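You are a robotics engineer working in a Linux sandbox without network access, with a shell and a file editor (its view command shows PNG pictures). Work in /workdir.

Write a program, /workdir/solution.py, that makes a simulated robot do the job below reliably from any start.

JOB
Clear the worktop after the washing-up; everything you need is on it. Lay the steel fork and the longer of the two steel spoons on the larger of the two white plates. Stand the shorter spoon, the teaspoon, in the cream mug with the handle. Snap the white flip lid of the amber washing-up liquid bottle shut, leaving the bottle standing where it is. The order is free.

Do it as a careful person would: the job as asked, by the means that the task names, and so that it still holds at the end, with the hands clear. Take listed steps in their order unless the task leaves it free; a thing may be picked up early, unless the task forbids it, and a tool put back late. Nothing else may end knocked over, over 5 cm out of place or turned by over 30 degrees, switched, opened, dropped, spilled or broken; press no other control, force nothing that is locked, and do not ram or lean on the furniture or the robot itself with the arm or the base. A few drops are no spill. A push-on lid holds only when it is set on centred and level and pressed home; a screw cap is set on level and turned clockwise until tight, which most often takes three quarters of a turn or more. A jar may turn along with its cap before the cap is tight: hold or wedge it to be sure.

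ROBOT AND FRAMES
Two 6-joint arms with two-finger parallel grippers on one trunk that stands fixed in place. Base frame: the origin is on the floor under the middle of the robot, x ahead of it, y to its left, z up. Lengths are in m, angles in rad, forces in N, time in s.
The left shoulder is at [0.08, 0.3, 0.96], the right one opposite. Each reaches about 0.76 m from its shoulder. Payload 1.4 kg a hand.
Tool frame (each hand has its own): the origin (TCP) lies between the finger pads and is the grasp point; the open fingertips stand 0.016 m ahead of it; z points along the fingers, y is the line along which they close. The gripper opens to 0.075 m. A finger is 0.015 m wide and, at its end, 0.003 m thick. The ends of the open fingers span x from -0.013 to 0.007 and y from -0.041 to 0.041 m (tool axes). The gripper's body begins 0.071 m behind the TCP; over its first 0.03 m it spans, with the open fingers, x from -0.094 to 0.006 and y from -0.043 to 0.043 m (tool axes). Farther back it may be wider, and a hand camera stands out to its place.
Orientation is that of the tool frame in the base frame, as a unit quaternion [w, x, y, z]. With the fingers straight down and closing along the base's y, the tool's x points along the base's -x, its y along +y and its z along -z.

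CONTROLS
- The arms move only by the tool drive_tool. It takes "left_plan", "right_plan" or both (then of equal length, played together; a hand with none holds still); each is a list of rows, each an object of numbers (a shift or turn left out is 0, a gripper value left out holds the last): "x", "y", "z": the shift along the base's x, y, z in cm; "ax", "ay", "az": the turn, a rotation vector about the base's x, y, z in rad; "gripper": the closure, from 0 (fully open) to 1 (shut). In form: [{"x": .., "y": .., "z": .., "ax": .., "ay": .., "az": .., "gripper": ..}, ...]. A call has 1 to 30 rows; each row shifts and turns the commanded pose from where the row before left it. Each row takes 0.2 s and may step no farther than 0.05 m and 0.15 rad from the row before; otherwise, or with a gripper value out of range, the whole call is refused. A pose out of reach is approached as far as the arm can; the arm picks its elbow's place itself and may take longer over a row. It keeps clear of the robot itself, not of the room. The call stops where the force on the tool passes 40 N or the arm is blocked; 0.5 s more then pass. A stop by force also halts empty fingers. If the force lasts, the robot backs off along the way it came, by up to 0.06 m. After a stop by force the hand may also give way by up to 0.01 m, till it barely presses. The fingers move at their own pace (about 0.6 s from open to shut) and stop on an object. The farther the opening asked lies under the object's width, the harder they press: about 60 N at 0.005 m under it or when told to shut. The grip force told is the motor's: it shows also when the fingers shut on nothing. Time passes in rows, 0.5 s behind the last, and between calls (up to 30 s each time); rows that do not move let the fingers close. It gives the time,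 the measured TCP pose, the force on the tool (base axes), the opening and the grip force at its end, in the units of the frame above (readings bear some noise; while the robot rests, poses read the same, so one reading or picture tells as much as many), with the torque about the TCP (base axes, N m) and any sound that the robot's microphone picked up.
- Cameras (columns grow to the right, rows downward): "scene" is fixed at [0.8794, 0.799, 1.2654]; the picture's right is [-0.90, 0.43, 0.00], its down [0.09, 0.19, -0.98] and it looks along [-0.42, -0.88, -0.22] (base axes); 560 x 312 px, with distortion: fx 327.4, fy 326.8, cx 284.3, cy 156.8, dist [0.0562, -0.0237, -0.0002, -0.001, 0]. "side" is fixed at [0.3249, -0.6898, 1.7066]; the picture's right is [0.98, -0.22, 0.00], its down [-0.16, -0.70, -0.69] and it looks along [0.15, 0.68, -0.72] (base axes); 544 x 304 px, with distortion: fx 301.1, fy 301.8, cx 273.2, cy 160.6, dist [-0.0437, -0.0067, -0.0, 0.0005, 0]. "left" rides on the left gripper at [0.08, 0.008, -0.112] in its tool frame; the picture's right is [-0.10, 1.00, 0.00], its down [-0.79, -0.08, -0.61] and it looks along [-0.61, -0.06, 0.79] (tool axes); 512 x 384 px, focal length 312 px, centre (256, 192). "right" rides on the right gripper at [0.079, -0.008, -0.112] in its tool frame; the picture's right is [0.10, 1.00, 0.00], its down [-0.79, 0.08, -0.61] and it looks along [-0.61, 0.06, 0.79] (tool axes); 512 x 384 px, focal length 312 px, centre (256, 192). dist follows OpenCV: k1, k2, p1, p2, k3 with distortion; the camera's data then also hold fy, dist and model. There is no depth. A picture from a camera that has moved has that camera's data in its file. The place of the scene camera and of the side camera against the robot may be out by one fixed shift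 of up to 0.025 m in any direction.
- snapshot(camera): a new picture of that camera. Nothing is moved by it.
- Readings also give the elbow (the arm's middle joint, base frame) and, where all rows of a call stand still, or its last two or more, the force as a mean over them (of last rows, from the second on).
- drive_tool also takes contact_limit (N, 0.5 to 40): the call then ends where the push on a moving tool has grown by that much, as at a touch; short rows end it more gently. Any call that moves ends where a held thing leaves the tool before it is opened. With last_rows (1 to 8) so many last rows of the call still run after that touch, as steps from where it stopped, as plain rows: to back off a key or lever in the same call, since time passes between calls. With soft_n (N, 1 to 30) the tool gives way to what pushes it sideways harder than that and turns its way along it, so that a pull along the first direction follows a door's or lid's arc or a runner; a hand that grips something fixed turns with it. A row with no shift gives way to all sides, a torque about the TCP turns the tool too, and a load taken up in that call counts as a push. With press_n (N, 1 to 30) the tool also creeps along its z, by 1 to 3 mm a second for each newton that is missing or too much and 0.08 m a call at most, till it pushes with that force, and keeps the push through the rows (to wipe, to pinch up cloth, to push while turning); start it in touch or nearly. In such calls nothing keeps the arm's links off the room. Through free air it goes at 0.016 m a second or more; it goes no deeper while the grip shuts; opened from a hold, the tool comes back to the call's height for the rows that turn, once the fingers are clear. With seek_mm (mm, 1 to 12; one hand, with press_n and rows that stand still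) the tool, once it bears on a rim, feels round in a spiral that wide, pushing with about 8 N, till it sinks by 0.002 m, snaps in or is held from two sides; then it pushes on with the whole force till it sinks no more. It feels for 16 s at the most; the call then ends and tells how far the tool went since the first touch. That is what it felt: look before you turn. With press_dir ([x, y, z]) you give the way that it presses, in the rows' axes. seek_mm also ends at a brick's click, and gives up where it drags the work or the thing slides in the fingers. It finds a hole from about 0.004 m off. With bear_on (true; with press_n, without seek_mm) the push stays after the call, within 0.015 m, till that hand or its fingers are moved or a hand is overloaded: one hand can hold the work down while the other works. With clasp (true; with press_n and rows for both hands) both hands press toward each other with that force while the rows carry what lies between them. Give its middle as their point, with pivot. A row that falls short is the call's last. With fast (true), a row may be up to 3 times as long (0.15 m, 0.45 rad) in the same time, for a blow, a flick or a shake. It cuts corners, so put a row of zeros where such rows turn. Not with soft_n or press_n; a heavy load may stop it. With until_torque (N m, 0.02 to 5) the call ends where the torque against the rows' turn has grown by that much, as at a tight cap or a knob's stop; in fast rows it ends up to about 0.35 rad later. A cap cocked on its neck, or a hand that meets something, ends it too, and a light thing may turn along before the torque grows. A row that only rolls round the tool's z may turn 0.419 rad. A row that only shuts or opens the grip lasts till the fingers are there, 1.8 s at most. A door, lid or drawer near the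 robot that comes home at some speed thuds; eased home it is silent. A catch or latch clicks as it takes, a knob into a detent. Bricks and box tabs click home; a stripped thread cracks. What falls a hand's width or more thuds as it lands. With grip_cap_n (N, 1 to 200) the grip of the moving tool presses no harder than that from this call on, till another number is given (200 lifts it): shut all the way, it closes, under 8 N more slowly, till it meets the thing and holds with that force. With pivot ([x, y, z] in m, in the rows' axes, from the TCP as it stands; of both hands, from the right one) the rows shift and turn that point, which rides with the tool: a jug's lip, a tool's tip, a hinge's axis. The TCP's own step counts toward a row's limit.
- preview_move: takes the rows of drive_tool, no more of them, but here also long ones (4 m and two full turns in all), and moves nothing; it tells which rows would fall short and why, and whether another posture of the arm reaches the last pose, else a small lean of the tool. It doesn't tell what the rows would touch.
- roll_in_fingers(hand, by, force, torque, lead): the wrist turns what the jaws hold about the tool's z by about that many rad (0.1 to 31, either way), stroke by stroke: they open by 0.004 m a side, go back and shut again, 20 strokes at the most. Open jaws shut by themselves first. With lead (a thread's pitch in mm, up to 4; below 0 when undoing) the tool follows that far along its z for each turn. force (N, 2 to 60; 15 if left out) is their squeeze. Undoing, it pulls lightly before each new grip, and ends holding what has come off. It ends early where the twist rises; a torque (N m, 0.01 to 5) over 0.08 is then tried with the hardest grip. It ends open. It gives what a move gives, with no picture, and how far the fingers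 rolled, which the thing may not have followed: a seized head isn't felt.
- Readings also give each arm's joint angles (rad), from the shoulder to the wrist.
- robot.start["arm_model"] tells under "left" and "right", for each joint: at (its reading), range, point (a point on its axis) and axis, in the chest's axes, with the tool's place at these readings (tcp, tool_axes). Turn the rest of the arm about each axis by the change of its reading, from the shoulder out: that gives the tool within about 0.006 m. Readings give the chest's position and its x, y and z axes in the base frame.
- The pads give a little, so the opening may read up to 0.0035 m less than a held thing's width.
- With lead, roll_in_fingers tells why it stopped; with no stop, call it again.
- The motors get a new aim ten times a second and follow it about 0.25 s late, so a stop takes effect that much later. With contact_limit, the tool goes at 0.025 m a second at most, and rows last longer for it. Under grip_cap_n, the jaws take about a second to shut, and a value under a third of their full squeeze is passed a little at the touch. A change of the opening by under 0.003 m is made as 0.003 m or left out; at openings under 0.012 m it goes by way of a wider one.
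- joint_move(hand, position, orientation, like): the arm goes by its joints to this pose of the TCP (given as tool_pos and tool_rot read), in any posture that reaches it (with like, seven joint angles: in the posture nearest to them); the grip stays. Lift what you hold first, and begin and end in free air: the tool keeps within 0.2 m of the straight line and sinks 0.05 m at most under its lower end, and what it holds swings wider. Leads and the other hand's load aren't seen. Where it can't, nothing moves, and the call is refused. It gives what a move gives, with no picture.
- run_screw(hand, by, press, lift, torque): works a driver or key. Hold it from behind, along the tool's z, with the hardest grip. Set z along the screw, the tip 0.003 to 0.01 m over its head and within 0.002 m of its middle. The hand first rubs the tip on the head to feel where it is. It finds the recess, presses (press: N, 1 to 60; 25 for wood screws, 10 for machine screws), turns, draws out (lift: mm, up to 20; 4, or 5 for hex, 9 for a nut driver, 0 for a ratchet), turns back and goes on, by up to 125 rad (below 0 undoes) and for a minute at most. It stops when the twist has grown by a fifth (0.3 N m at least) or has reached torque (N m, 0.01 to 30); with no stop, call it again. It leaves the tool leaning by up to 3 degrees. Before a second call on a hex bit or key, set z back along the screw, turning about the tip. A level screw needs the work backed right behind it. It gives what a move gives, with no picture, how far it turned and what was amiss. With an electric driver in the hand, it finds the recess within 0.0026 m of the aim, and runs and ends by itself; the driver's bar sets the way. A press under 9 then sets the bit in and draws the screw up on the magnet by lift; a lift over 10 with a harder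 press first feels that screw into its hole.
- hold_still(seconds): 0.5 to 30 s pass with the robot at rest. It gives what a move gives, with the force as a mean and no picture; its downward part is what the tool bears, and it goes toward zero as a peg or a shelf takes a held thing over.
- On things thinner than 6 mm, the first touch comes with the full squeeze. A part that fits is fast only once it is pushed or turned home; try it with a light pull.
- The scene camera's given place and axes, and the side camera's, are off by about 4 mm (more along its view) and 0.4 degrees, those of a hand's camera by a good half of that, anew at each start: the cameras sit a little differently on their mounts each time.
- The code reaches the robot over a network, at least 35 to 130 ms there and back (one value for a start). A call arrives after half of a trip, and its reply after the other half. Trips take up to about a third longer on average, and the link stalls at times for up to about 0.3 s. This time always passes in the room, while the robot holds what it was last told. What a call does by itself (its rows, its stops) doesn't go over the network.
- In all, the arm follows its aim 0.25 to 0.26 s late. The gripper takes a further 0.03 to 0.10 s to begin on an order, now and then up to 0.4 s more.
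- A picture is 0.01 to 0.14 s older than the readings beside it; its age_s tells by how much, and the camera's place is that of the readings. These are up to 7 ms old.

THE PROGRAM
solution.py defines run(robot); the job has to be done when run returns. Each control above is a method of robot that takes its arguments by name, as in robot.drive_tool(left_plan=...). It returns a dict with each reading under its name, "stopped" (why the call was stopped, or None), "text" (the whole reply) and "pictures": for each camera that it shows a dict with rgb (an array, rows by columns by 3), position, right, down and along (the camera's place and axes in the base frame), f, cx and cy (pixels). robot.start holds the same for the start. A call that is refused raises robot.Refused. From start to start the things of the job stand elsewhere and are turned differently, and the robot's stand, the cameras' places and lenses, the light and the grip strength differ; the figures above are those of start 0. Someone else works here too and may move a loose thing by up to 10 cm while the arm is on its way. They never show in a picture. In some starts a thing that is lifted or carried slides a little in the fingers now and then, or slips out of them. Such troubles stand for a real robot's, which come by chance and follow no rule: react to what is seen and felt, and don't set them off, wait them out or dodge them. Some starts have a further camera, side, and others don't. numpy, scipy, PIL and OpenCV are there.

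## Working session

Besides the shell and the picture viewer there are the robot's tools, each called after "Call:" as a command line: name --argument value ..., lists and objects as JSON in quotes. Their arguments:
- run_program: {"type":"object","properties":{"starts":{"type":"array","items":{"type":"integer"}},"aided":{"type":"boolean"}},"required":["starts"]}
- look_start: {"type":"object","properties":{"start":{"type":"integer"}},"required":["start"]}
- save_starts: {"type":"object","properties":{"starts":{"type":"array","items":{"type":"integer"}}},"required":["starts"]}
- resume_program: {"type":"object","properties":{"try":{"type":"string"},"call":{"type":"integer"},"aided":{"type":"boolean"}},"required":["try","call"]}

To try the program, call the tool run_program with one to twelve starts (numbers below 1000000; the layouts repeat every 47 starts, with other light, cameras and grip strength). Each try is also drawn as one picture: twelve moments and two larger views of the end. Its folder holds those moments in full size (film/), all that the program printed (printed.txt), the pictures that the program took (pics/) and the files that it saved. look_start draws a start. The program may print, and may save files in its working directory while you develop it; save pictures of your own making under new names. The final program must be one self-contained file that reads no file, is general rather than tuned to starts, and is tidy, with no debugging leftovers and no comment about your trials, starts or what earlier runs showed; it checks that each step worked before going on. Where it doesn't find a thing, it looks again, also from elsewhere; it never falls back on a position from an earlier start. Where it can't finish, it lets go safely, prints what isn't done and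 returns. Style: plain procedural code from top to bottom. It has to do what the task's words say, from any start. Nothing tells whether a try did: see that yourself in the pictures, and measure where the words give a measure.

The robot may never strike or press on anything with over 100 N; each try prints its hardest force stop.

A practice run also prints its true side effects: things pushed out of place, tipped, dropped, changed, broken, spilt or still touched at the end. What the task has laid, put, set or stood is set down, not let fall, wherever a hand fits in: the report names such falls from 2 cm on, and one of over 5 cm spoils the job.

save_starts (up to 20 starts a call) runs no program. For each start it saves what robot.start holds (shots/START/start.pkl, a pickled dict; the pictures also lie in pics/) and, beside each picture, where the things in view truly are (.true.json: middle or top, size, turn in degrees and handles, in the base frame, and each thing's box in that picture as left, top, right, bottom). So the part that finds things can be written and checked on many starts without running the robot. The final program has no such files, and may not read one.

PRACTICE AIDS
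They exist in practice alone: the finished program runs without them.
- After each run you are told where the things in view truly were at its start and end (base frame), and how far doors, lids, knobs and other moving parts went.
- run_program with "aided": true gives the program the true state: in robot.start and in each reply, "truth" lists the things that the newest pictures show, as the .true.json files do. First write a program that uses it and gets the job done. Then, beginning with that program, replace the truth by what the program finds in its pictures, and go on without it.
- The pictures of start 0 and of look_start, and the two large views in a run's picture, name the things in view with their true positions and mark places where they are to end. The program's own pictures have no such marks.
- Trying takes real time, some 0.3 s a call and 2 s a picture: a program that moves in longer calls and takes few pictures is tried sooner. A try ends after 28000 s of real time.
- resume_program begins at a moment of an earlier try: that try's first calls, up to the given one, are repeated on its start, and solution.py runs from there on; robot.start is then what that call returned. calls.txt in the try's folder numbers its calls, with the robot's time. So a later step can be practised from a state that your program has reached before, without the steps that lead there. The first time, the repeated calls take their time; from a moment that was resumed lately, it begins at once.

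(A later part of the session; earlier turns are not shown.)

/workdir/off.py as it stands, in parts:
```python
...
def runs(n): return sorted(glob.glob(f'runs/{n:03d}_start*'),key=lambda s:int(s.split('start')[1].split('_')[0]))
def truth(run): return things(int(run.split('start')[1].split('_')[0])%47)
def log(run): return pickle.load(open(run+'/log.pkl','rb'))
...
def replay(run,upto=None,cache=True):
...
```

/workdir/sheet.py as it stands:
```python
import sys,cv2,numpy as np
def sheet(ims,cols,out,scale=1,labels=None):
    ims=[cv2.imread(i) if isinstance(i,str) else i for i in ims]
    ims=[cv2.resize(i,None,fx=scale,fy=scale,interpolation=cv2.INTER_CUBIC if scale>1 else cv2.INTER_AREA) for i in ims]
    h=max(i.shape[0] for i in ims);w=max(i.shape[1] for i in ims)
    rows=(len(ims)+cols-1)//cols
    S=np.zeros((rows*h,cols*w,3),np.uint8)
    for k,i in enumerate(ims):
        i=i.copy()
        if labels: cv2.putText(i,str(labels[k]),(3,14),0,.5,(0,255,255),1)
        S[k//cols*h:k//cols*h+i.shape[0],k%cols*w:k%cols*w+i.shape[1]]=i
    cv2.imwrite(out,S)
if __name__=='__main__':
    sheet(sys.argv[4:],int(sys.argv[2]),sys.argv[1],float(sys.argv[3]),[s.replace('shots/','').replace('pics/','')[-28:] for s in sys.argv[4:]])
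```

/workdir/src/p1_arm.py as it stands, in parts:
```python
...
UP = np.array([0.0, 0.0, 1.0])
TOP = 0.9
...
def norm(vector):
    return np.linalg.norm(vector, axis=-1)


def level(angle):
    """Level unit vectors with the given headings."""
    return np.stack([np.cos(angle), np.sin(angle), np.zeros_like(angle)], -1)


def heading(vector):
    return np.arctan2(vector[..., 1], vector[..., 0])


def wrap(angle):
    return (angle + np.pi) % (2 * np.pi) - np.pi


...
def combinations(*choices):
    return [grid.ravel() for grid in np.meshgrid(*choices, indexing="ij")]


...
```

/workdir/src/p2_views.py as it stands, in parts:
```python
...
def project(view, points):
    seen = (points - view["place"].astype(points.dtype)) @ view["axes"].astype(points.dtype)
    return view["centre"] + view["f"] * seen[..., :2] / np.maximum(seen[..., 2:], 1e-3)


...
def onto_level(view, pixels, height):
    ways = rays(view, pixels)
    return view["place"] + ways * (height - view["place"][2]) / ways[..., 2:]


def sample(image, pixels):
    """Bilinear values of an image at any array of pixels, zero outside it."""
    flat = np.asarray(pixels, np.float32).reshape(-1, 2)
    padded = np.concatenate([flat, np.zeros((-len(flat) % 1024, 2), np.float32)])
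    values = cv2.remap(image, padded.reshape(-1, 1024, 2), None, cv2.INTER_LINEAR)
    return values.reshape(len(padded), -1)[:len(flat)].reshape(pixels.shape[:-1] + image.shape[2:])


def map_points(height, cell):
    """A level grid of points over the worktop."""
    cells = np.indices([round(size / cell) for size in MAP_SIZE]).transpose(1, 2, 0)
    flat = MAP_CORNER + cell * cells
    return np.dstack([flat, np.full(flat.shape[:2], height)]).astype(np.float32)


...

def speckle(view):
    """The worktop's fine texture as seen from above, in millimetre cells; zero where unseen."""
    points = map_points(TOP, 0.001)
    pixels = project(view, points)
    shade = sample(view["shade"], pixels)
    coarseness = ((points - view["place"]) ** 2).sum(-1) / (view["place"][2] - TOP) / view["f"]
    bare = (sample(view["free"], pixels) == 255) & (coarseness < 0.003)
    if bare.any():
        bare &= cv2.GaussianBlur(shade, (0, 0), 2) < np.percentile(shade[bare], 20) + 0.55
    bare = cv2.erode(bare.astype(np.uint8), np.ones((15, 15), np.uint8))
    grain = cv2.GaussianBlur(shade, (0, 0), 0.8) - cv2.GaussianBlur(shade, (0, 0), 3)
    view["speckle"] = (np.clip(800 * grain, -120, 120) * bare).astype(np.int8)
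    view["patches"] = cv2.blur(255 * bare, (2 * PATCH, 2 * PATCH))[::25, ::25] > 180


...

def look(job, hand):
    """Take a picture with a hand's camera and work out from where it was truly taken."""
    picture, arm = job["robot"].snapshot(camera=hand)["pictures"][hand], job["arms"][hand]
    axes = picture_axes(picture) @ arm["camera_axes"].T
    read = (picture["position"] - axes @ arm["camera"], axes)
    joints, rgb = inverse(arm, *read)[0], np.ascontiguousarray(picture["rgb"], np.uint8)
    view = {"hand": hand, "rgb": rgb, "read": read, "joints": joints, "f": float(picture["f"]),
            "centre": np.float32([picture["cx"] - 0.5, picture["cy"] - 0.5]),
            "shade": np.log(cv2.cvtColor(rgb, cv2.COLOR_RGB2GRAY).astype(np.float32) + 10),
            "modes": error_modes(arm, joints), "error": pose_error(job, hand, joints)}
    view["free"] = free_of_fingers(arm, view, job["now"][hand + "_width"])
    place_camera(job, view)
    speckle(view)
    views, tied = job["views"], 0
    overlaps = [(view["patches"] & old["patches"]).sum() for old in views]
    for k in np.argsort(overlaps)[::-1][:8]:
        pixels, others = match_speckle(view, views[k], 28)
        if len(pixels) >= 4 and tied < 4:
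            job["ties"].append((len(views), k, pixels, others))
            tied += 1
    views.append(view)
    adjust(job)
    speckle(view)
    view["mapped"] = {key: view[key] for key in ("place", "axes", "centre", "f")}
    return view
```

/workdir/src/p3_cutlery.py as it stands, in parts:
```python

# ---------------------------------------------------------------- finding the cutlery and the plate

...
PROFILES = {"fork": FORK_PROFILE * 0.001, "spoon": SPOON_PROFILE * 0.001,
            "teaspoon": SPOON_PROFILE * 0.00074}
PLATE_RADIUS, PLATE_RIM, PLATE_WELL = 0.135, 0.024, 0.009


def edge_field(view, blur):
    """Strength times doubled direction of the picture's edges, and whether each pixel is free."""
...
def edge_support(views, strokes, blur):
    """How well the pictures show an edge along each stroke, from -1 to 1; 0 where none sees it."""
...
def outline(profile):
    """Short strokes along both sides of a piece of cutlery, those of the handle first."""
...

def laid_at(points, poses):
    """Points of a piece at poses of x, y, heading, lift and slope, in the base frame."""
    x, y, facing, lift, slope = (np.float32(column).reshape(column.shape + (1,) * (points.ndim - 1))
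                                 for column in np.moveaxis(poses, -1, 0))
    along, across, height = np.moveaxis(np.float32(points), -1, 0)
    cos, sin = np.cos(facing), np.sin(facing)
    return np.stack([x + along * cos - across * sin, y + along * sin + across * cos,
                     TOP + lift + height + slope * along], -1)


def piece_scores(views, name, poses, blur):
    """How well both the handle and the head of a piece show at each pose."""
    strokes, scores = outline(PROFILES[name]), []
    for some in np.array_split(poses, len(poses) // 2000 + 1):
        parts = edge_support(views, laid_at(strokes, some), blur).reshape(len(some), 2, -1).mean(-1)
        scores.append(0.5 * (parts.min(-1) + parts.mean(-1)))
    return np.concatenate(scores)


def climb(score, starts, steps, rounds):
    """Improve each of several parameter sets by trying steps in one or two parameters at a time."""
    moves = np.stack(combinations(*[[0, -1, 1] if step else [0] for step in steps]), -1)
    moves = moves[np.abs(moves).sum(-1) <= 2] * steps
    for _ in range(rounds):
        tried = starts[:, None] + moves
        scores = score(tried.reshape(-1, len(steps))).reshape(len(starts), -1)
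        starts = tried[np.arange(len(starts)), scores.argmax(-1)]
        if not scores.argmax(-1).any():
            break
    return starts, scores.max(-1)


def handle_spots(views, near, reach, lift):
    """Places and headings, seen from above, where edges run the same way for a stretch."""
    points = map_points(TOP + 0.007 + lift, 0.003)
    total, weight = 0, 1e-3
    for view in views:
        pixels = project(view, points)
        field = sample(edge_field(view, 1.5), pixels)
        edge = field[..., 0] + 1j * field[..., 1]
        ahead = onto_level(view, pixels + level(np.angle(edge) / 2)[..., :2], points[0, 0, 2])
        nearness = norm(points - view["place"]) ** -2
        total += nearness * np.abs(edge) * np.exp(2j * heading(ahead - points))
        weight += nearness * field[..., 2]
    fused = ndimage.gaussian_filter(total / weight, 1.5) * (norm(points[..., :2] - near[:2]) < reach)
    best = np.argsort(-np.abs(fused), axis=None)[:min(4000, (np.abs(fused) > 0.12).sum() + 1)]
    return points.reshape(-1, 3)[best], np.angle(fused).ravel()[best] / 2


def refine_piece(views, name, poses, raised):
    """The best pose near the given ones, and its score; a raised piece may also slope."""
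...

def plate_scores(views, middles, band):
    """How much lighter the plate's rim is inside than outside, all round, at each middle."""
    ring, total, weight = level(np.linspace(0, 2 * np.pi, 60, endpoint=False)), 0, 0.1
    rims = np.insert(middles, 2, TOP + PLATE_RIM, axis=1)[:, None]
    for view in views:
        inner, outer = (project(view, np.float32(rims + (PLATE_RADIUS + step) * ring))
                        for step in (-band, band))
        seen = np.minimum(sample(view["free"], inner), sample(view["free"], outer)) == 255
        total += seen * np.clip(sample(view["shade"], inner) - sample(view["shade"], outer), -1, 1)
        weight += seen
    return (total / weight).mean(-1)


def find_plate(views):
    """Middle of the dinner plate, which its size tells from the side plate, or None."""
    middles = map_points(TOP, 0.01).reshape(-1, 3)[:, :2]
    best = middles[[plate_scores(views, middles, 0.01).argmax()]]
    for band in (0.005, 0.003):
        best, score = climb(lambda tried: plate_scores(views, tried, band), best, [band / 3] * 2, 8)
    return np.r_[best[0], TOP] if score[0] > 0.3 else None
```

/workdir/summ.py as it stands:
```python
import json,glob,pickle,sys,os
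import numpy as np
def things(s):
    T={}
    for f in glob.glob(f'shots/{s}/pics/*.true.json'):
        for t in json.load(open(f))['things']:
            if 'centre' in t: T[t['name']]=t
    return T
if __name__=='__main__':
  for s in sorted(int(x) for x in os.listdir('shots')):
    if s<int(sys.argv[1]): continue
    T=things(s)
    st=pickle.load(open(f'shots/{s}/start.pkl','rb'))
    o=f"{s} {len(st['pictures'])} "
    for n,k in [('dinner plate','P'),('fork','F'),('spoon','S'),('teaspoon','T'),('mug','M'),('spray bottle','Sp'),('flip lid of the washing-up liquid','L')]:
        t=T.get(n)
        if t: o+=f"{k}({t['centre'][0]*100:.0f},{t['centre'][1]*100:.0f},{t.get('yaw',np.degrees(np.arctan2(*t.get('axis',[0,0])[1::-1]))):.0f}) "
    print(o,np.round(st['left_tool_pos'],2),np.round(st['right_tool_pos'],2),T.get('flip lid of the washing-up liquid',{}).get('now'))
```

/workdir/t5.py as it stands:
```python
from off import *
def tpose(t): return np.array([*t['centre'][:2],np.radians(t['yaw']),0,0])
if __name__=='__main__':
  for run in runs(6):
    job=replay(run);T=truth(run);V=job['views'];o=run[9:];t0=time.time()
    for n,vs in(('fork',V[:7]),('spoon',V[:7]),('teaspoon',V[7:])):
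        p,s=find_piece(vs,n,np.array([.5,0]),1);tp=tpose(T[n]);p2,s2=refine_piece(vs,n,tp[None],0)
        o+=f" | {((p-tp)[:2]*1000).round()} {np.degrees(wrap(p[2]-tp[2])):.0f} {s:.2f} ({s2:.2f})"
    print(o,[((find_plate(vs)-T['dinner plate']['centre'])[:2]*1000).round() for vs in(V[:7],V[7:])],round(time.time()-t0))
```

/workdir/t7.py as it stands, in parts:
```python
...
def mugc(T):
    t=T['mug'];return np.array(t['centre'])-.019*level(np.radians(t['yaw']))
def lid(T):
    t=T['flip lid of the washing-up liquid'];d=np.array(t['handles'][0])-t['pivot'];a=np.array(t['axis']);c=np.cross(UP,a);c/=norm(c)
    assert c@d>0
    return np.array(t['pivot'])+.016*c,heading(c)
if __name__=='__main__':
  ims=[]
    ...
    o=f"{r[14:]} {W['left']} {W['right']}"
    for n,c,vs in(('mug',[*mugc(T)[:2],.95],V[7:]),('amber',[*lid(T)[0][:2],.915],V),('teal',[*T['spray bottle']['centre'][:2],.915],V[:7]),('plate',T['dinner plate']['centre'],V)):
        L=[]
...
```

View /workdir/v/a.png

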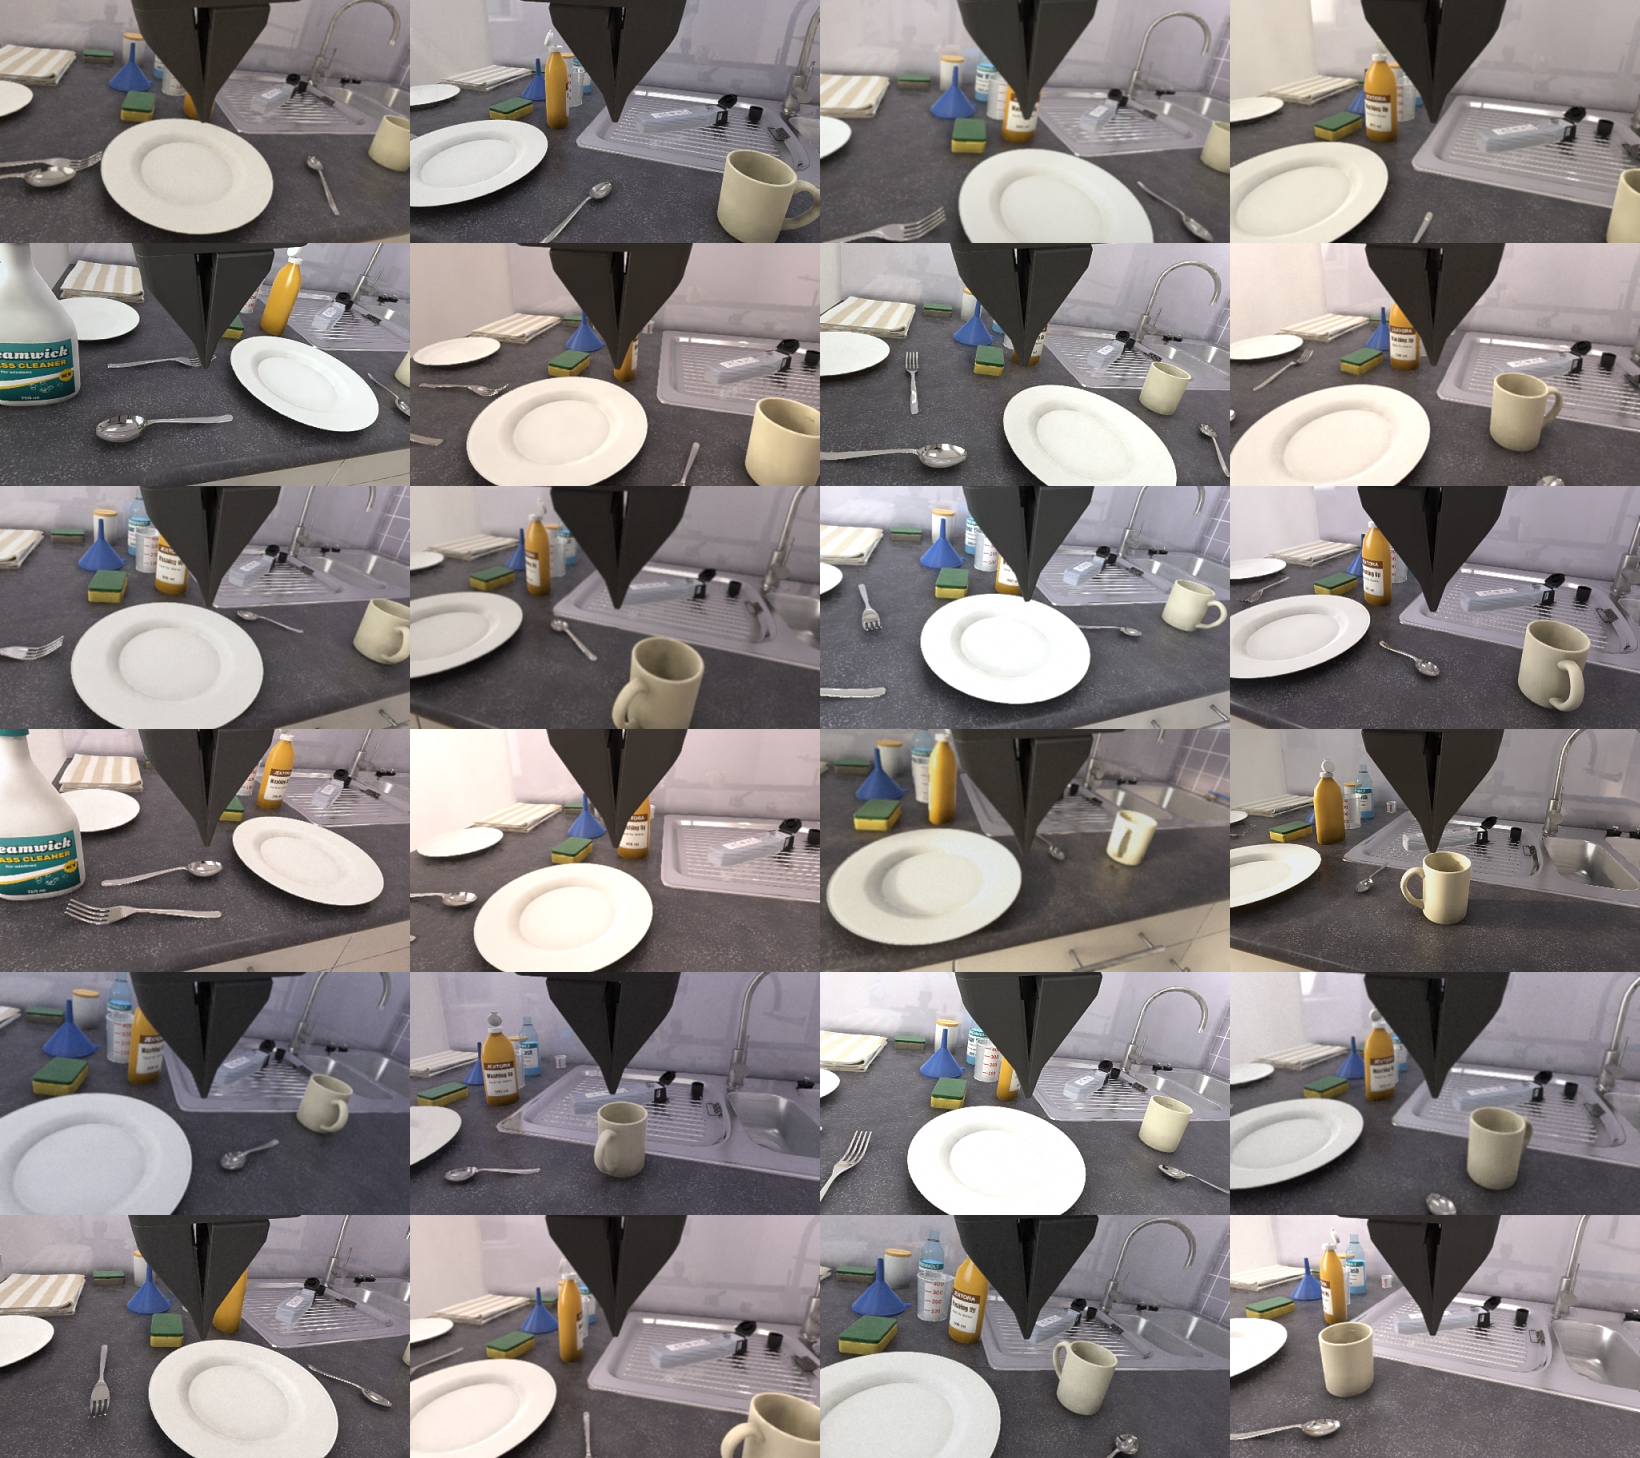

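```bash
cd /workdir; cat > t8.py <<'EOF'
from off import *
from t7 import lid,mugc
# average side appearance of the bottle, mug, spray label, in their own frames
ims=[];acc={}
for r in runs(6):
    job=replay(r);T=truth(r);V=job['views']
    tones=[]
    for v in V:
        P=map_points(TOP,.025)[:24,:64][v['patches']];tones.append(np.median(np.log(sample(cv2.blur(v['rgb'],(7,7)),project(v,P))+10.),0))
    tones=np.array(tones)
    if r[-1] in'035':print(r,tones[:,1].round(2),(tones[:,0]-tones[:,2]).round(2))
    for v in V:
        c,h=lid(T)
        for n,c,hh in(('bottle',c,.25),('mug',mugc(T),.25),('spray',np.array(T['spray bottle']['centre']),.25)):
            c=np.r_[c[:2],.9];a=heading(v['place']-c)
            z,y=np.meshgrid(np.arange(hh,-.03,-.0005),np.arange(-.08,.08,.0005),indexing='ij')
            P=c+y[...,None]*level(a+np.pi/2)+z[...,None]*UP
            if n=='spray': P=c+y[...,None]*level(np.array(-np.pi/2))+z[...,None]*UP+(.029*np.sqrt(np.clip(1-(y/.0555)**2,0,1)))[...,None]*level(np.array(np.pi))
            u=project(v,P);w=(sample(v['free'],u)==255)/norm(v['place']-c)**2
            if n=='bottle':
                k=abs(np.cos(a-h));n='b_face' if k>.9 else 'b_edge' if k<.4 else None
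            if n: A=acc.setdefault(n,[0,0]);A[0]+=sample(v['rgb'],u)*w[...,None];A[1]+=w
for n,(A,W) in acc.items():
    im=np.ascontiguousarray((A/(W[...,None]+1e-9)).astype(np.uint8)[...,::-1]);im[20::40,::4]=(0,0,255);im[::4,::40]=(0,0,255);ims.append(im)
sheet(ims,4,'v/a.png',1.2,list(acc))
EOF
python t8.py
```

```text
runs/006_start0 [4.47 4.45 4.43 4.48 4.45 4.42 4.43 4.56 4.65 4.56 4.56 4.43 4.43 4.52] [ 0.04  0.04  0.05  0.05  0.04  0.03  0.05 -0.04 -0.03 -0.03 -0.03 -0.05 -0.05 -0.04]
runs/006_start3 [4.6  4.5  4.39 4.46 4.47 4.44 4.51 4.52 4.53 4.38 4.55 4.45 4.49 4.41] [ 0.09  0.01 -0.01 -0.02 -0.01 -0.02  0.01  0.08  0.09  0.09  0.1   0.09  0.09  0.08]
runs/006_start10 [4.6  4.63 4.51 5.11 4.51 4.62 4.56 4.56 4.56 4.36 4.68 4.28 4.36 4.61] [-0.    0.    0.    0.15  0.01  0.   -0.    0.02  0.03  0.04  0.04  0.01  0.04  0.03]
runs/006_start23 [4.56 4.64 4.59 5.18 4.41 4.55 4.61 4.3  4.29 4.3  4.44 4.42 4.41 4.32] [0.09 0.09 0.08 0.2  0.08 0.08 0.08 0.05 0.05 0.07 0.1  0.11 0.08 0.05]
runs/006_start25 [4.32 4.38 4.35 4.34 4.3  4.34 4.47 4.39 4.47 4.47 4.34 4.29 4.38 4.45] [-0.09 -0.11 -0.1  -0.1  -0.11 -0.1  -0.1  -0.07 -0.06 -0.06 -0.05 -0.05 -0.06 -0.06]
runs/006_start35 [4.54 4.51 4.51 4.45 4.39 4.52 4.48 4.6  4.63 4.57 4.62 4.53 4.68 4.68] [-0.04 -0.02 -0.01 -0.01  0.   -0.01 -0.02  0.03  0.03  0.04  0.04  0.04  0.04  0.03]
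```

View /workdir/v/a.png

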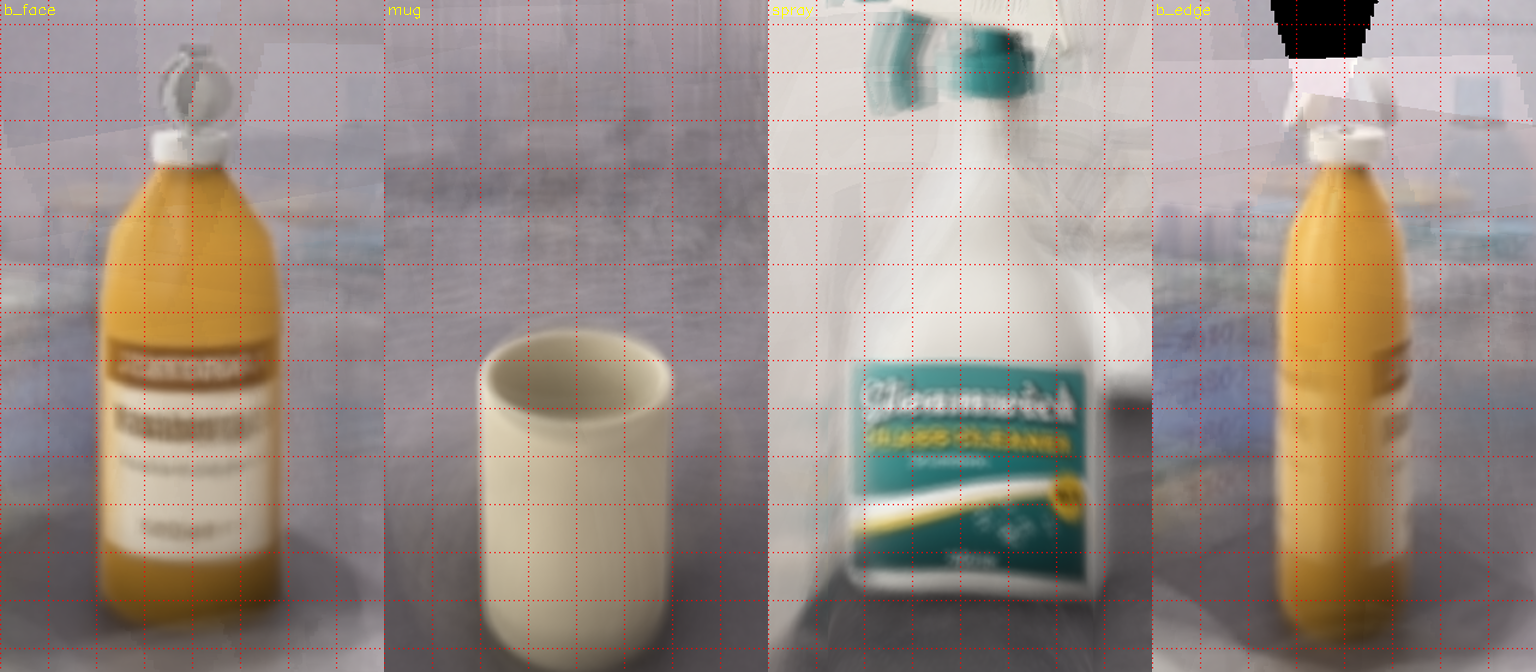

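```bash
cd /workdir; python - <<'EOF'
s=open('src/p2_views.py').read()
s=s.replace('''def look(job, hand):''','''def sort_colours(job, view):
    """Masks of the colours that things are known by, judged against the worktop's colour."""
    tones = np.log(cv2.GaussianBlur(view["rgb"].astype(np.float32), (0, 0), 1) + 10)
    bare = map_points(TOP, 0.025)[view["patches"]]
    known = job["arms"][view["hand"]].setdefault("tones", [])
    if len(bare):
        known.append(np.median(sample(tones, project(view, bare)), axis=0))
    red, light, blue = np.moveaxis(tones - np.median(known or [[4.5] * 3], axis=0), -1, 0)
    red, yellow = red - light, light - blue
    masks = {"bare": (light < 0.3) & (np.abs(red) < 0.08) & (np.abs(yellow) < 0.12),
             "white": (light > 0.55) & (red < 0.03) & (yellow < 0.14),
             "cream": (light > -0.2) & (np.abs(red - 0.03) < 0.08) & (np.abs(yellow - 0.26) < 0.14),
             "amber": (red > 0.11) & (yellow > 0.35), "teal": red < -0.2}
    view.update({name: np.uint8(mask) * view["free"] for name, mask in masks.items()})


def look(job, hand):''')
s=s.replace('''    speckle(view)
    view["mapped"]''','''    speckle(view)
    sort_colours(job, view)
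    view["mapped"]''')
open('src/p2_views.py','w').write(s)
s=open('src/p3_cutlery.py').read()
s=s[:s.index('def plate_scores')].rstrip()+'\n'
a=s.index('def climb');b=s.index('def handle_spots')
climb=s[a:b];s=s[:a]+s[b:]
a=s.index('def laid_at');b=s.index('def piece_scores')
laid=s[a:b];s=s[:a]+s[b:]
s=s.replace('PLATE_RADIUS, PLATE_RIM, PLATE_WELL = 0.135, 0.024, 0.009\n','').replace('finding the cutlery and the plate','finding the cutlery')
open('src/p4_cutlery.py','w').write(s)
open('src/p3_solids.py','w').write('''

# ---------------------------------------------------------------- finding plate, mug and bottles

PLATE_RADIUS, PLATE_RIM = 0.135, 0.024
MUG_RADIUS, MUG_RIM, MUG_FLOOR = 0.039, 0.095, 0.007
BOTTLE_SECTIONS = [(0.015, 0.038, 0.026), (0.115, 0.038, 0.026), (0.128, 0.038, 0.026),
                   (0.14, 0.037, 0.025), (0.156, 0.032, 0.022), (0.172, 0.021, 0.016)]
# Colour of each thing and points of its silhouette: angle from the side that faces the camera
# in degrees, height, and the long and the short radius there.
SILHOUETTES = {
    "plate": ("white", [(a, PLATE_RIM, PLATE_RADIUS, PLATE_RADIUS) for a in range(0, 360, 10)]),
    "mug": ("cream", [(a, MUG_RIM, MUG_RADIUS, MUG_RADIUS) for a in range(90, 271, 20)]
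            + [(a, z, MUG_RADIUS, MUG_RADIUS) for a in (-80, 80) for z in (0.015, 0.04, 0.06, 0.085)]
            + [(a, 0.005, 0.037, 0.037) for a in range(-60, 61, 20)]),
    "bottle": ("amber", [(a, *section) for a in (-90, 90) for section in BOTTLE_SECTIONS]
               + [(a, 0.004, 0.037, 0.025) for a in (-40, 0, 40)])}
MUG_HANDLE = np.array([[0.058, 0, 0.03], [0.07, 0, 0.045], [0.072, 0, 0.06], [0.06, 0, 0.078]])
SPRAY_LABEL = np.array([[0.055 * np.sin(a), -0.029 * np.cos(a), z] for a in np.linspace(-1, 1, 7)
                        for z in (0.012, 0.022, 0.055, 0.094)])


'''+climb+laid.replace("Points of a piece","Points of a thing")+'''def colour_share(views, colour, points):
    """How often each point is seen in a colour, near views counting most; 0 where none sees it."""
    total, weight = 0, 1.0
    for view in views:
        pixels, nearness = project(view, points), norm(points - np.float32(view["place"])) ** -2
        total += nearness * sample(view[colour], pixels)
        weight += nearness * sample(view["free"], pixels)
    return total / weight


def silhouette_scores(views, name, poses, band):
    """How much of a thing's silhouette has its colour inside and not outside, at each pose."""
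    colour, silhouette = SILHOUETTES[name]
    angle, height, long, short = np.transpose(silhouette)
    middles, total, weight = laid_at(height[:, None] * UP, poses), 0, 1.0
    for view in views:
        sight = view["place"] - middles[:, :1]
        out = heading(sight) + np.radians(angle)
        radius = np.hypot(long * np.cos(out - poses[:, 2:3]), short * np.sin(out - poses[:, 2:3]))
        inner, outer = (project(view, middles + (radius + step)[..., None] * level(out))
                        for step in (-band, band))
        seen = (sample(view["free"], inner) & sample(view["free"], outer) == 255) / norm(sight) ** 2
        total += seen * (sample(view[colour], inner) / 255 - sample(view[colour], outer) / 255)
        weight += seen
    return (total / weight).mean(-1)


def poses_near(near, reach, facings):
    """Poses on a centimetre grid within reach of a place."""
    spots = map_points(TOP, 0.01).reshape(-1, 3)[:, :2]
    spots = spots[norm(spots - near[:2]) < reach]
    pick, facing = combinations(np.arange(len(spots)), facings)
    return np.column_stack([spots[pick], facing, np.zeros((len(pick), 2))])


def find_solid(views, name, near, reach):
    """The pose within reach of a place at which a thing's silhouette fits best, and its score."""
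    oval = name == "bottle"
    poses = poses_near(near, reach, np.arange(3 if oval else 1) * np.pi / 3)
    poses = poses[np.argsort(-silhouette_scores(views, name, poses, 0.01))[:8]]
    for band in (0.006, 0.003, 0.002):
        poses, scores = climb(lambda tried: silhouette_scores(views, name, tried, band), poses,
                              band / 3 * np.array([1, 1, 100 * oval, 0, 0]), 8)
    return poses[scores.argmax()], scores.max()


def find_mug_handle(views, mug):
    """The places round the mug that its handle may take up, as far as the views tell."""
    poses = mug + np.linspace(0, 2 * np.pi, 48, endpoint=False)[:, None] * [0, 0, 1, 0, 0]
    handles = laid_at(MUG_HANDLE, poses)
    shares = colour_share(views, "cream", handles).mean(-1)
    return handles[shares >= 0.8 * shares.max(), -1]


def find_spray(views):
    """Pose of the spray bottle, known by its teal label, and its score."""
    def scores_at(tried):
        return colour_share(views, "teal", laid_at(SPRAY_LABEL, tried)).mean(-1)
    poses = poses_near(np.zeros(2), 2.0, np.radians([-135, -90, -45]))
    poses, scores = climb(scores_at, poses[[scores_at(poses).argmax()]], [0.003, 0.003, 0.1, 0, 0], 8)
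    return poses[0], scores[0]
''')
import os;os.remove('src/p3_cutlery.py')
s=open('src/p4_cutlery.py').read()
a=s.index('def piece_scores');b=s.index('def handle_spots')
s=s[:a]+'''def piece_scores(views, name, poses, blur):
    """How well both the handle and the head of a piece show at each pose."""
    strokes, scores = outline(PROFILES[name]), []
    for some in np.array_split(poses, len(poses) // 2000 + 1):
        parts = edge_support(views, laid_at(strokes, some), blur).reshape(len(some), 2, -1).mean(-1)
        scores.append(0.5 * (parts.min(-1) + parts.mean(-1)))
    return np.concatenate(scores)


def surround(name, margin):
    """Points all round a piece of cutlery."""
    side = PROFILES[name] + [0, margin, 0]
    side[[0, -1]] += [[-margin, -margin, 0], [margin, -margin, 0]]
    return np.vstack([side, side * [1, -1, 1]])


def apartness(views, name, poses, ground):
    """How far the ground shows round a piece at each pose and not in its place, from 0 to 1."""
    around, within = (colour_share(views, ground, laid_at(points, poses)).mean(-1)
                      for points in (surround(name, 0.008), PROFILES[name] * [1, 0, 1]))
    return np.clip((around - within) / 0.4, 0, 1)


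'''+s[b:]
open('src/p4_cutlery.py','w').write(s)
EOF
rm runs/006*/job*.pkl
cat > t9.py <<'EOF'
from off import *
from t7 import lid,mugc
from t5 import tpose
ims=[]
for run in runs(6):
    job=replay(run);T=truth(run);V=job['views'];o=run[14:];t0=time.time()
    for n,c in(('plate',T['dinner plate']['centre']),('mug',mugc(T)),('bottle',lid(T)[0])):
        p,s=find_solid(V,n,np.zeros(2),2)
        o+=f" | {n} {((p[:2]-c[:2])*1000).round()} {s:.2f}"
        if n=='mug': o+=str(np.degrees(wrap(heading(find_mug_handle(V,p)-[*p[:2],0])-np.radians(T['mug']['yaw']))).round())
    o+=f" {np.degrees(wrap(2*(p[2]-lid(T)[1]-np.pi/2))/2):.0f}"
    p,s=find_spray(V);o+=f" | spray {((p[:2]-T['spray bottle']['centre'][:2])*1000).round()} {np.degrees(p[2]):.0f} {s:.2f}"
    for n in PROFILES:
        p,s=refine_piece(V,n,tpose(T[n])[None],0);o+=f" | {s:.2f} {apartness(V,n,p[None],'bare')[0]:.2f}"
    print(o,round(time.time()-t0))
    for k in (4,12):
        v=V[k];im=v['rgb'][...,::-1]//3
        for c,col in(('bare',(120,0,0)),('white',(255,255,255)),('cream',(0,255,255)),('amber',(0,100,255)),('teal',(0,200,0))): im[v[c]>0]=col
        ims.append(im[::-1,::-1][80:])
sheet(ims,6,'v/a.png',.5)
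EOF
time python t9.py
```

```text
0 | plate [1. 1.] 0.71 | mug [-2.  3.] 0.81[  96.  103.  111. -114. -106.  -99.  -91.  -84.  -76.   -2.    6.   43.   51.   59.   66.   73.   81.   88.] | bottle [-2.  1.] 0.59 -8 | spray [ 3. -6.] -90 0.81 | 0.64 1.00 | 0.74 1.00 | 0.73 1.00 3
2 | plate [ 4. -1.] 0.52 | mug [-3.  3.] 0.69[ 101.  109. -117. -109. -102.  -94.  -87.  -79.   -4.    3.   41.   49.   56.   64.   71.   79.   94.] | bottle [-2.  4.] 0.58 4 | spray [ 3. -3.] -90 0.88 | 0.82 1.00 | 0.59 1.00 | 0.75 1.00 3
3 | plate [2. 1.] 0.78 | mug [-2.  1.] 0.71[  56.   64. -162. -154. -147. -139. -132. -124.   -4.    3.   11.   19.   26.   34.   41.   49.] | bottle [-0. -0.] 0.70 -3 | spray [ 4. -3.] -90 0.92 | 0.76 1.00 | 0.65 1.00 | 0.72 1.00 3
6 | plate [1. 0.] 0.67 | mug [-5. -0.] 0.58[  67.   75. -128. -121. -113. -106.  -98.   -0.    7.   30.   37.   45.   52.   60.] | bottle [-4. -2.] 0.45 -7 | spray [ 0. -3.] -90 0.89 | 0.62 1.00 | 0.66 1.00 | 0.78 1.00 3
10 | plate [2. 0.] 0.79 | mug [-1.  0.] 0.77[-147. -139. -132.   -5.    3.   10. -169. -162. -155.] | bottle [-0.  0.] 0.62 -11 | spray [ 7. -3.] -90 0.86 | 0.82 1.00 | 0.71 1.00 | 0.73 1.00 3
16 | plate [2. 0.] 0.73 | mug [-2. -1.] 0.70[-37. -29. -21. -14.  -6.   1. 121. 129. 136. 143.] | bottle [2. 1.] 0.66 -1 | spray [ 3. -6.] -90 0.87 | 0.63 1.00 | 0.70 1.00 | 0.73 1.00 3
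19 | plate [3. 0.] 0.78 | mug [1. 5.] 0.69[   2.   10.   17.   25.   33.   40.   47.   55.   63. -177. -170. -163. -155. -147. -140. -133. -125. -118.] | bottle [-0.  1.] 0.57 6 | spray [ 3. -3.] -90 0.87 | 0.86 1.00 | 0.74 1.00 | 0.77 1.00 3
23 | plate [0. 0.] 0.58 | mug [-1.  3.] 0.42[-115. -108. -100.    5.   13.   65.   73.   80.   88. -123.] | bottle [2. 0.] 0.32 27 | spray [ 0. -6.] -90 0.79 | 0.51 0.96 | 0.58 1.00 | 0.44 1.00 3
25 | plate [2. 0.] 0.84 | mug [-1.  0.] 0.66[   0.    8.   15.   23.   30.   38.  173. -180. -173.] | bottle [-0.  2.] 0.66 7 | spray [-0. -6.] -90 0.72 | 0.83 1.00 | 0.68 1.00 | 0.67 1.00 4
27 | plate [0. 0.] 0.82 | mug [-3. -1.] 0.67[  49.   57.   64. -146. -139. -131. -124. -116.    4.   19.   27.   34.   42.] | bottle [-3.  1.] 0.50 7 | spray [ 3. -3.] -90 0.88 | 0.76 1.00 | 0.61 1.00 | 0.77 1.00 3
31 | plate [-0. -0.] 0.78 | mug [-2.  3.] 0.73[-113. -106.   -1.    7.   44.   52.   60. -158. -150. -143. -136. -128. -121.] | bottle [-4.  1.] 0.52 -0 | spray [-0. -6.] -90 0.89 | 0.67 1.00 | 0.68 1.00 | 0.75 1.00 3
35 | plate [-0.  1.] 0.82 | mug [-0.  2.] 0.68[-7.  0.  8.] | bottle [-4.  3.] 0.71 -8 | spray [-0. -3.] -90 0.83 | 0.79 1.00 | 0.75 1.00 | 0.71 1.00 3
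real	1m1.389s
user	1m1.973s
sys	0m2.769s
```

View /workdir/v/a.png

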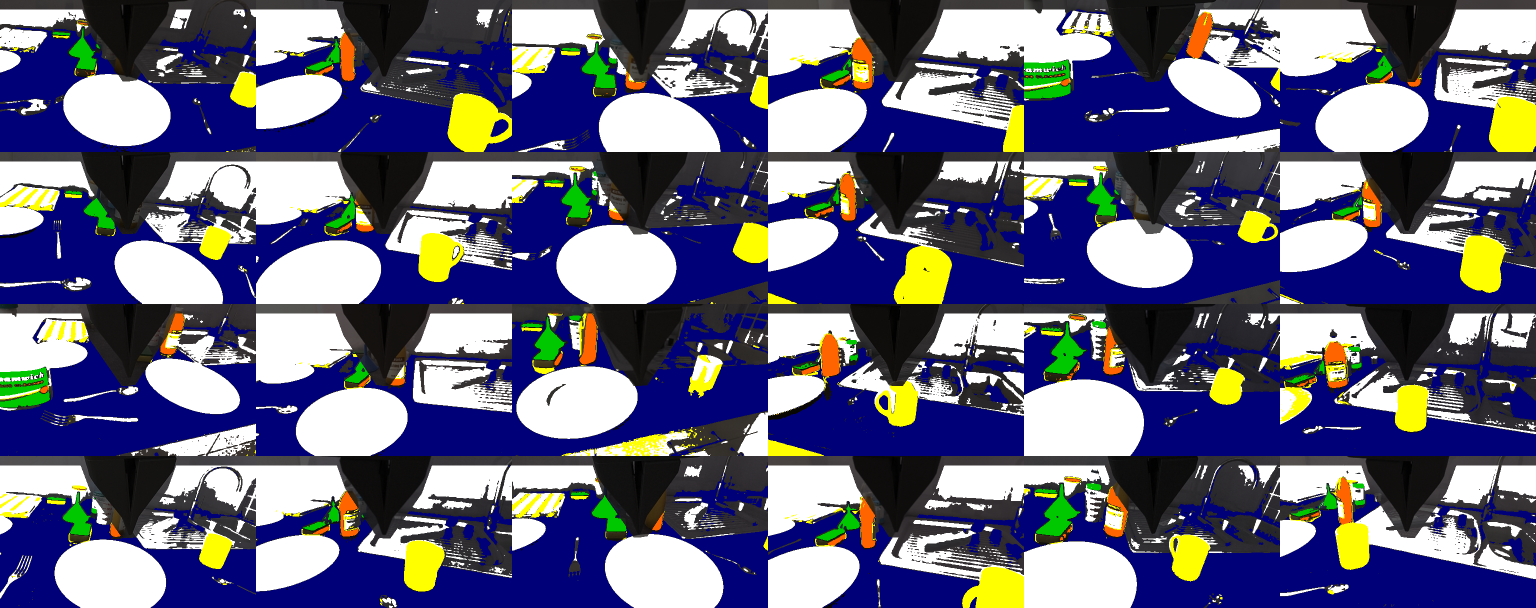

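```bash
cd /workdir; python - <<'EOF'
s=open('src/p2_views.py').read()
s=s.replace('''"white": (light > 0.55) & (red < 0.03) & (yellow < 0.14),''','''"white": light > 0.55,''')
s=s.replace('''"amber": (red > 0.11) & (yellow > 0.35), "teal": red < -0.2}''','''"amber": (red > 0.11) & (yellow > 0.35),
             "teal": (red < -0.2) & (np.abs(yellow) < 0.2)}''')
open('src/p2_views.py','w').write(s)
s=open('src/p3_solids.py').read()
s=s.replace('= 0.039, 0.095, 0.007','= 0.04, 0.096, 0.007').replace('0.005, 0.037, 0.037','0.003, 0.038, 0.038')
open('src/p3_solids.py','w').write(s)
s=open('src/p4_cutlery.py').read()
s=s[:s.index('def handle_spots')]+'''def handle_spots(views, near, reach, lift, ground):
    """Places and headings, seen from above, where edges on the ground run one way for a stretch."""
    points = map_points(TOP + 0.006 + lift, 0.003)
    total, weight = 0, 1.0
    for view in views:
        pixels = project(view, points)
        field = sample(edge_field(view, 1.5), pixels)
        edge = field[..., 0] + 1j * field[..., 1]
        ahead = onto_level(view, pixels + level(np.angle(edge) / 2)[..., :2], points[0, 0, 2])
        nearness = norm(points - view["place"]) ** -2
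        total += nearness * np.abs(edge) * np.exp(2j * heading(ahead - points))
        weight += nearness * field[..., 2]
    fused = ndimage.gaussian_filter(total / weight, 1.5) * (norm(points[..., :2] - near[:2]) < reach)
    fused *= ndimage.uniform_filter(colour_share(views, ground, points), 13)
    best = np.argsort(-np.abs(fused), axis=None)[:min(2500, (np.abs(fused) > 0.06).sum() + 1)]
    return points.reshape(-1, 3)[best], np.angle(fused).ravel()[best] / 2


def refine_piece(views, name, poses, raised):
    """The best poses near the given ones, and their scores; a raised piece may also slope."""
    for blur, step in ((3.0, 0.003), (1.5, 0.0015), (0.6, 0.0007)):
        steps = step * np.array([1, 1, 14, raised, 14 * raised])
        poses, scores = climb(lambda tried: piece_scores(views, name, tried, blur), poses, steps, 6)
    return poses, scores


def find_piece(views, name, near, reach, lift=0.0):
    """The pose within reach of a place at which a piece's outline fits best, and its score."""
    ground = "white" if lift else "bare"
    spots, ways = handle_spots(views, near, reach, lift, ground)
    pick, flip, swing = combinations(np.arange(len(spots)), [0, np.pi], np.radians([-8, 0, 8]))
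    facing = ways[pick] + flip + swing
    middles = spots[pick] + 0.45 * PROFILES[name][-1, 0] * level(facing)
    poses = np.column_stack([middles[:, :2], facing, np.full_like(facing, lift), 0 * facing])
    scores = piece_scores(views, name, poses, 3.0) * (0.5 + apartness(views, name, poses, ground))
    poses, starts = poses[np.argsort(-scores)], []
    while len(poses) and len(starts) < 24:
        starts.append(poses[0])
        apart = norm(poses[:, :2] - poses[0, :2]) + 0.05 * np.abs(wrap(poses[:, 2] - poses[0, 2]))
        poses = poses[apart > 0.025]
    poses, scores = refine_piece(views, name, np.array(starts), lift > 0)
    scores *= apartness(views, name, poses, ground)
    global DBG; DBG = poses, scores
    return poses[scores.argmax()], scores.max()
'''
open('src/p4_cutlery.py','w').write(s)
EOF
rm runs/006*/job*.pkl
cat > t5.py <<'EOF'
from off import *
import off
def tpose(t): return np.array([*t['centre'][:2],np.radians(t['yaw']),0,0])
if __name__=='__main__':
  for run in runs(int(sys.argv[1])):
    job=replay(run);T=truth(run);V=job['views'];o=run[14:];t0=time.time()
    for n in PROFILES:
        p,s=find_piece(V,n,np.array([.5,0]),1);tp=tpose(T[n]);P,S=off.DBG
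        S=S*(norm(P[:,:2]-tp[:2])>.02)
        o+=f" | {((p-tp)[:2]*1000).round()} {np.degrees(wrap(p[2]-tp[2])):.0f} {s:.2f} ({S.max():.2f} {P[S.argmax(),:2].round(2)})"
    print(o,round(time.time()-t0))
EOF
time python t5.py 6
```

```text
0 | [-2. -3.] 0 0.65 (0.54 [0.49 0.32]) | [-0. -3.] 2 0.74 (0.47 [0.52 0.31]) | [2. 1.] 1 0.72 (0.53 [0.52 0.31]) 7
2 | [ 1. -1.] -0 0.82 (0.40 [0.3 0.3]) | [ 2. -2.] 1 0.60 (0.47 [0.44 0.26]) | [0. 1.] 0 0.75 (0.55 [0.44 0.25]) 7
3 | [ 2. -1.] -1 0.76 (0.46 [0.42 0.13]) | [2. 1.] -1 0.66 (0.50 [0.56 0.13]) | [ 1. -0.] -0 0.72 (0.57 [0.56 0.13]) 7
6 | [-5.  1.] 0 0.62 (0.44 [0.45 0.21]) | [-2.  2.] 1 0.66 (0.36 [0.47 0.35]) | [1. 0.] 1 0.78 (0.45 [0.44 0.2 ]) 7
10 | [ 1. -3.] -0 0.82 (0.45 [0.41 0.48]) | [ 3. -1.] -1 0.71 (0.53 [0.52 0.36]) | [2. 1.] -2 0.73 (0.60 [0.53 0.36]) 7
16 | [-2. -2.] 0 0.63 (0.43 [0.45 0.34]) | [ 2. -1.] -1 0.70 (0.49 [0.47 0.46]) | [ 2. -0.] 2 0.73 (0.49 [0.45 0.35]) 7
19 | [1. 1.] 0 0.86 (0.46 [0.49 0.12]) | [ 1. -2.] 2 0.74 (0.47 [0.42 0.15]) | [ 5. -1.] 1 0.77 (0.58 [0.42 0.16]) 7
23 | [-9. -4.] -1 0.50 (0.38 [0.44 0.49]) | [-1. -3.] 2 0.59 (0.31 [0.63 0.44]) | [0. 2.] 0 0.44 (0.41 [0.45 0.48]) 7
25 | [-2. -1.] 0 0.83 (0.43 [0.35 0.55]) | [-0. -1.] 1 0.67 (0.43 [ 0.45 -0.04]) | [3. 0.] -1 0.67 (0.48 [0.46 0.47]) 7
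27 | [ 1. -1.] -1 0.76 (0.43 [0.58 0.42]) | [ 0. -6.] 0 0.59 (0.43 [ 0.4  -0.28]) | [ 1. -1.] -1 0.77 (0.57 [0.58 0.42]) 7
31 | [-5. -2.] -0 0.68 (0.37 [0.34 0.32]) | [ 1. -3.] -0 0.69 (0.33 [0.54 0.21]) | [1. 0.] 0 0.75 (0.50 [0.34 0.32]) 7
35 | [-1. -0.] 0 0.78 (0.47 [0.44 0.48]) | [-1. -1.] 1 0.75 (0.35 [0.35 0.47]) | [1. 1.] 1 0.72 (0.50 [0.44 0.47]) 7
real	1m47.094s
user	1m49.540s
sys	0m4.141s
```

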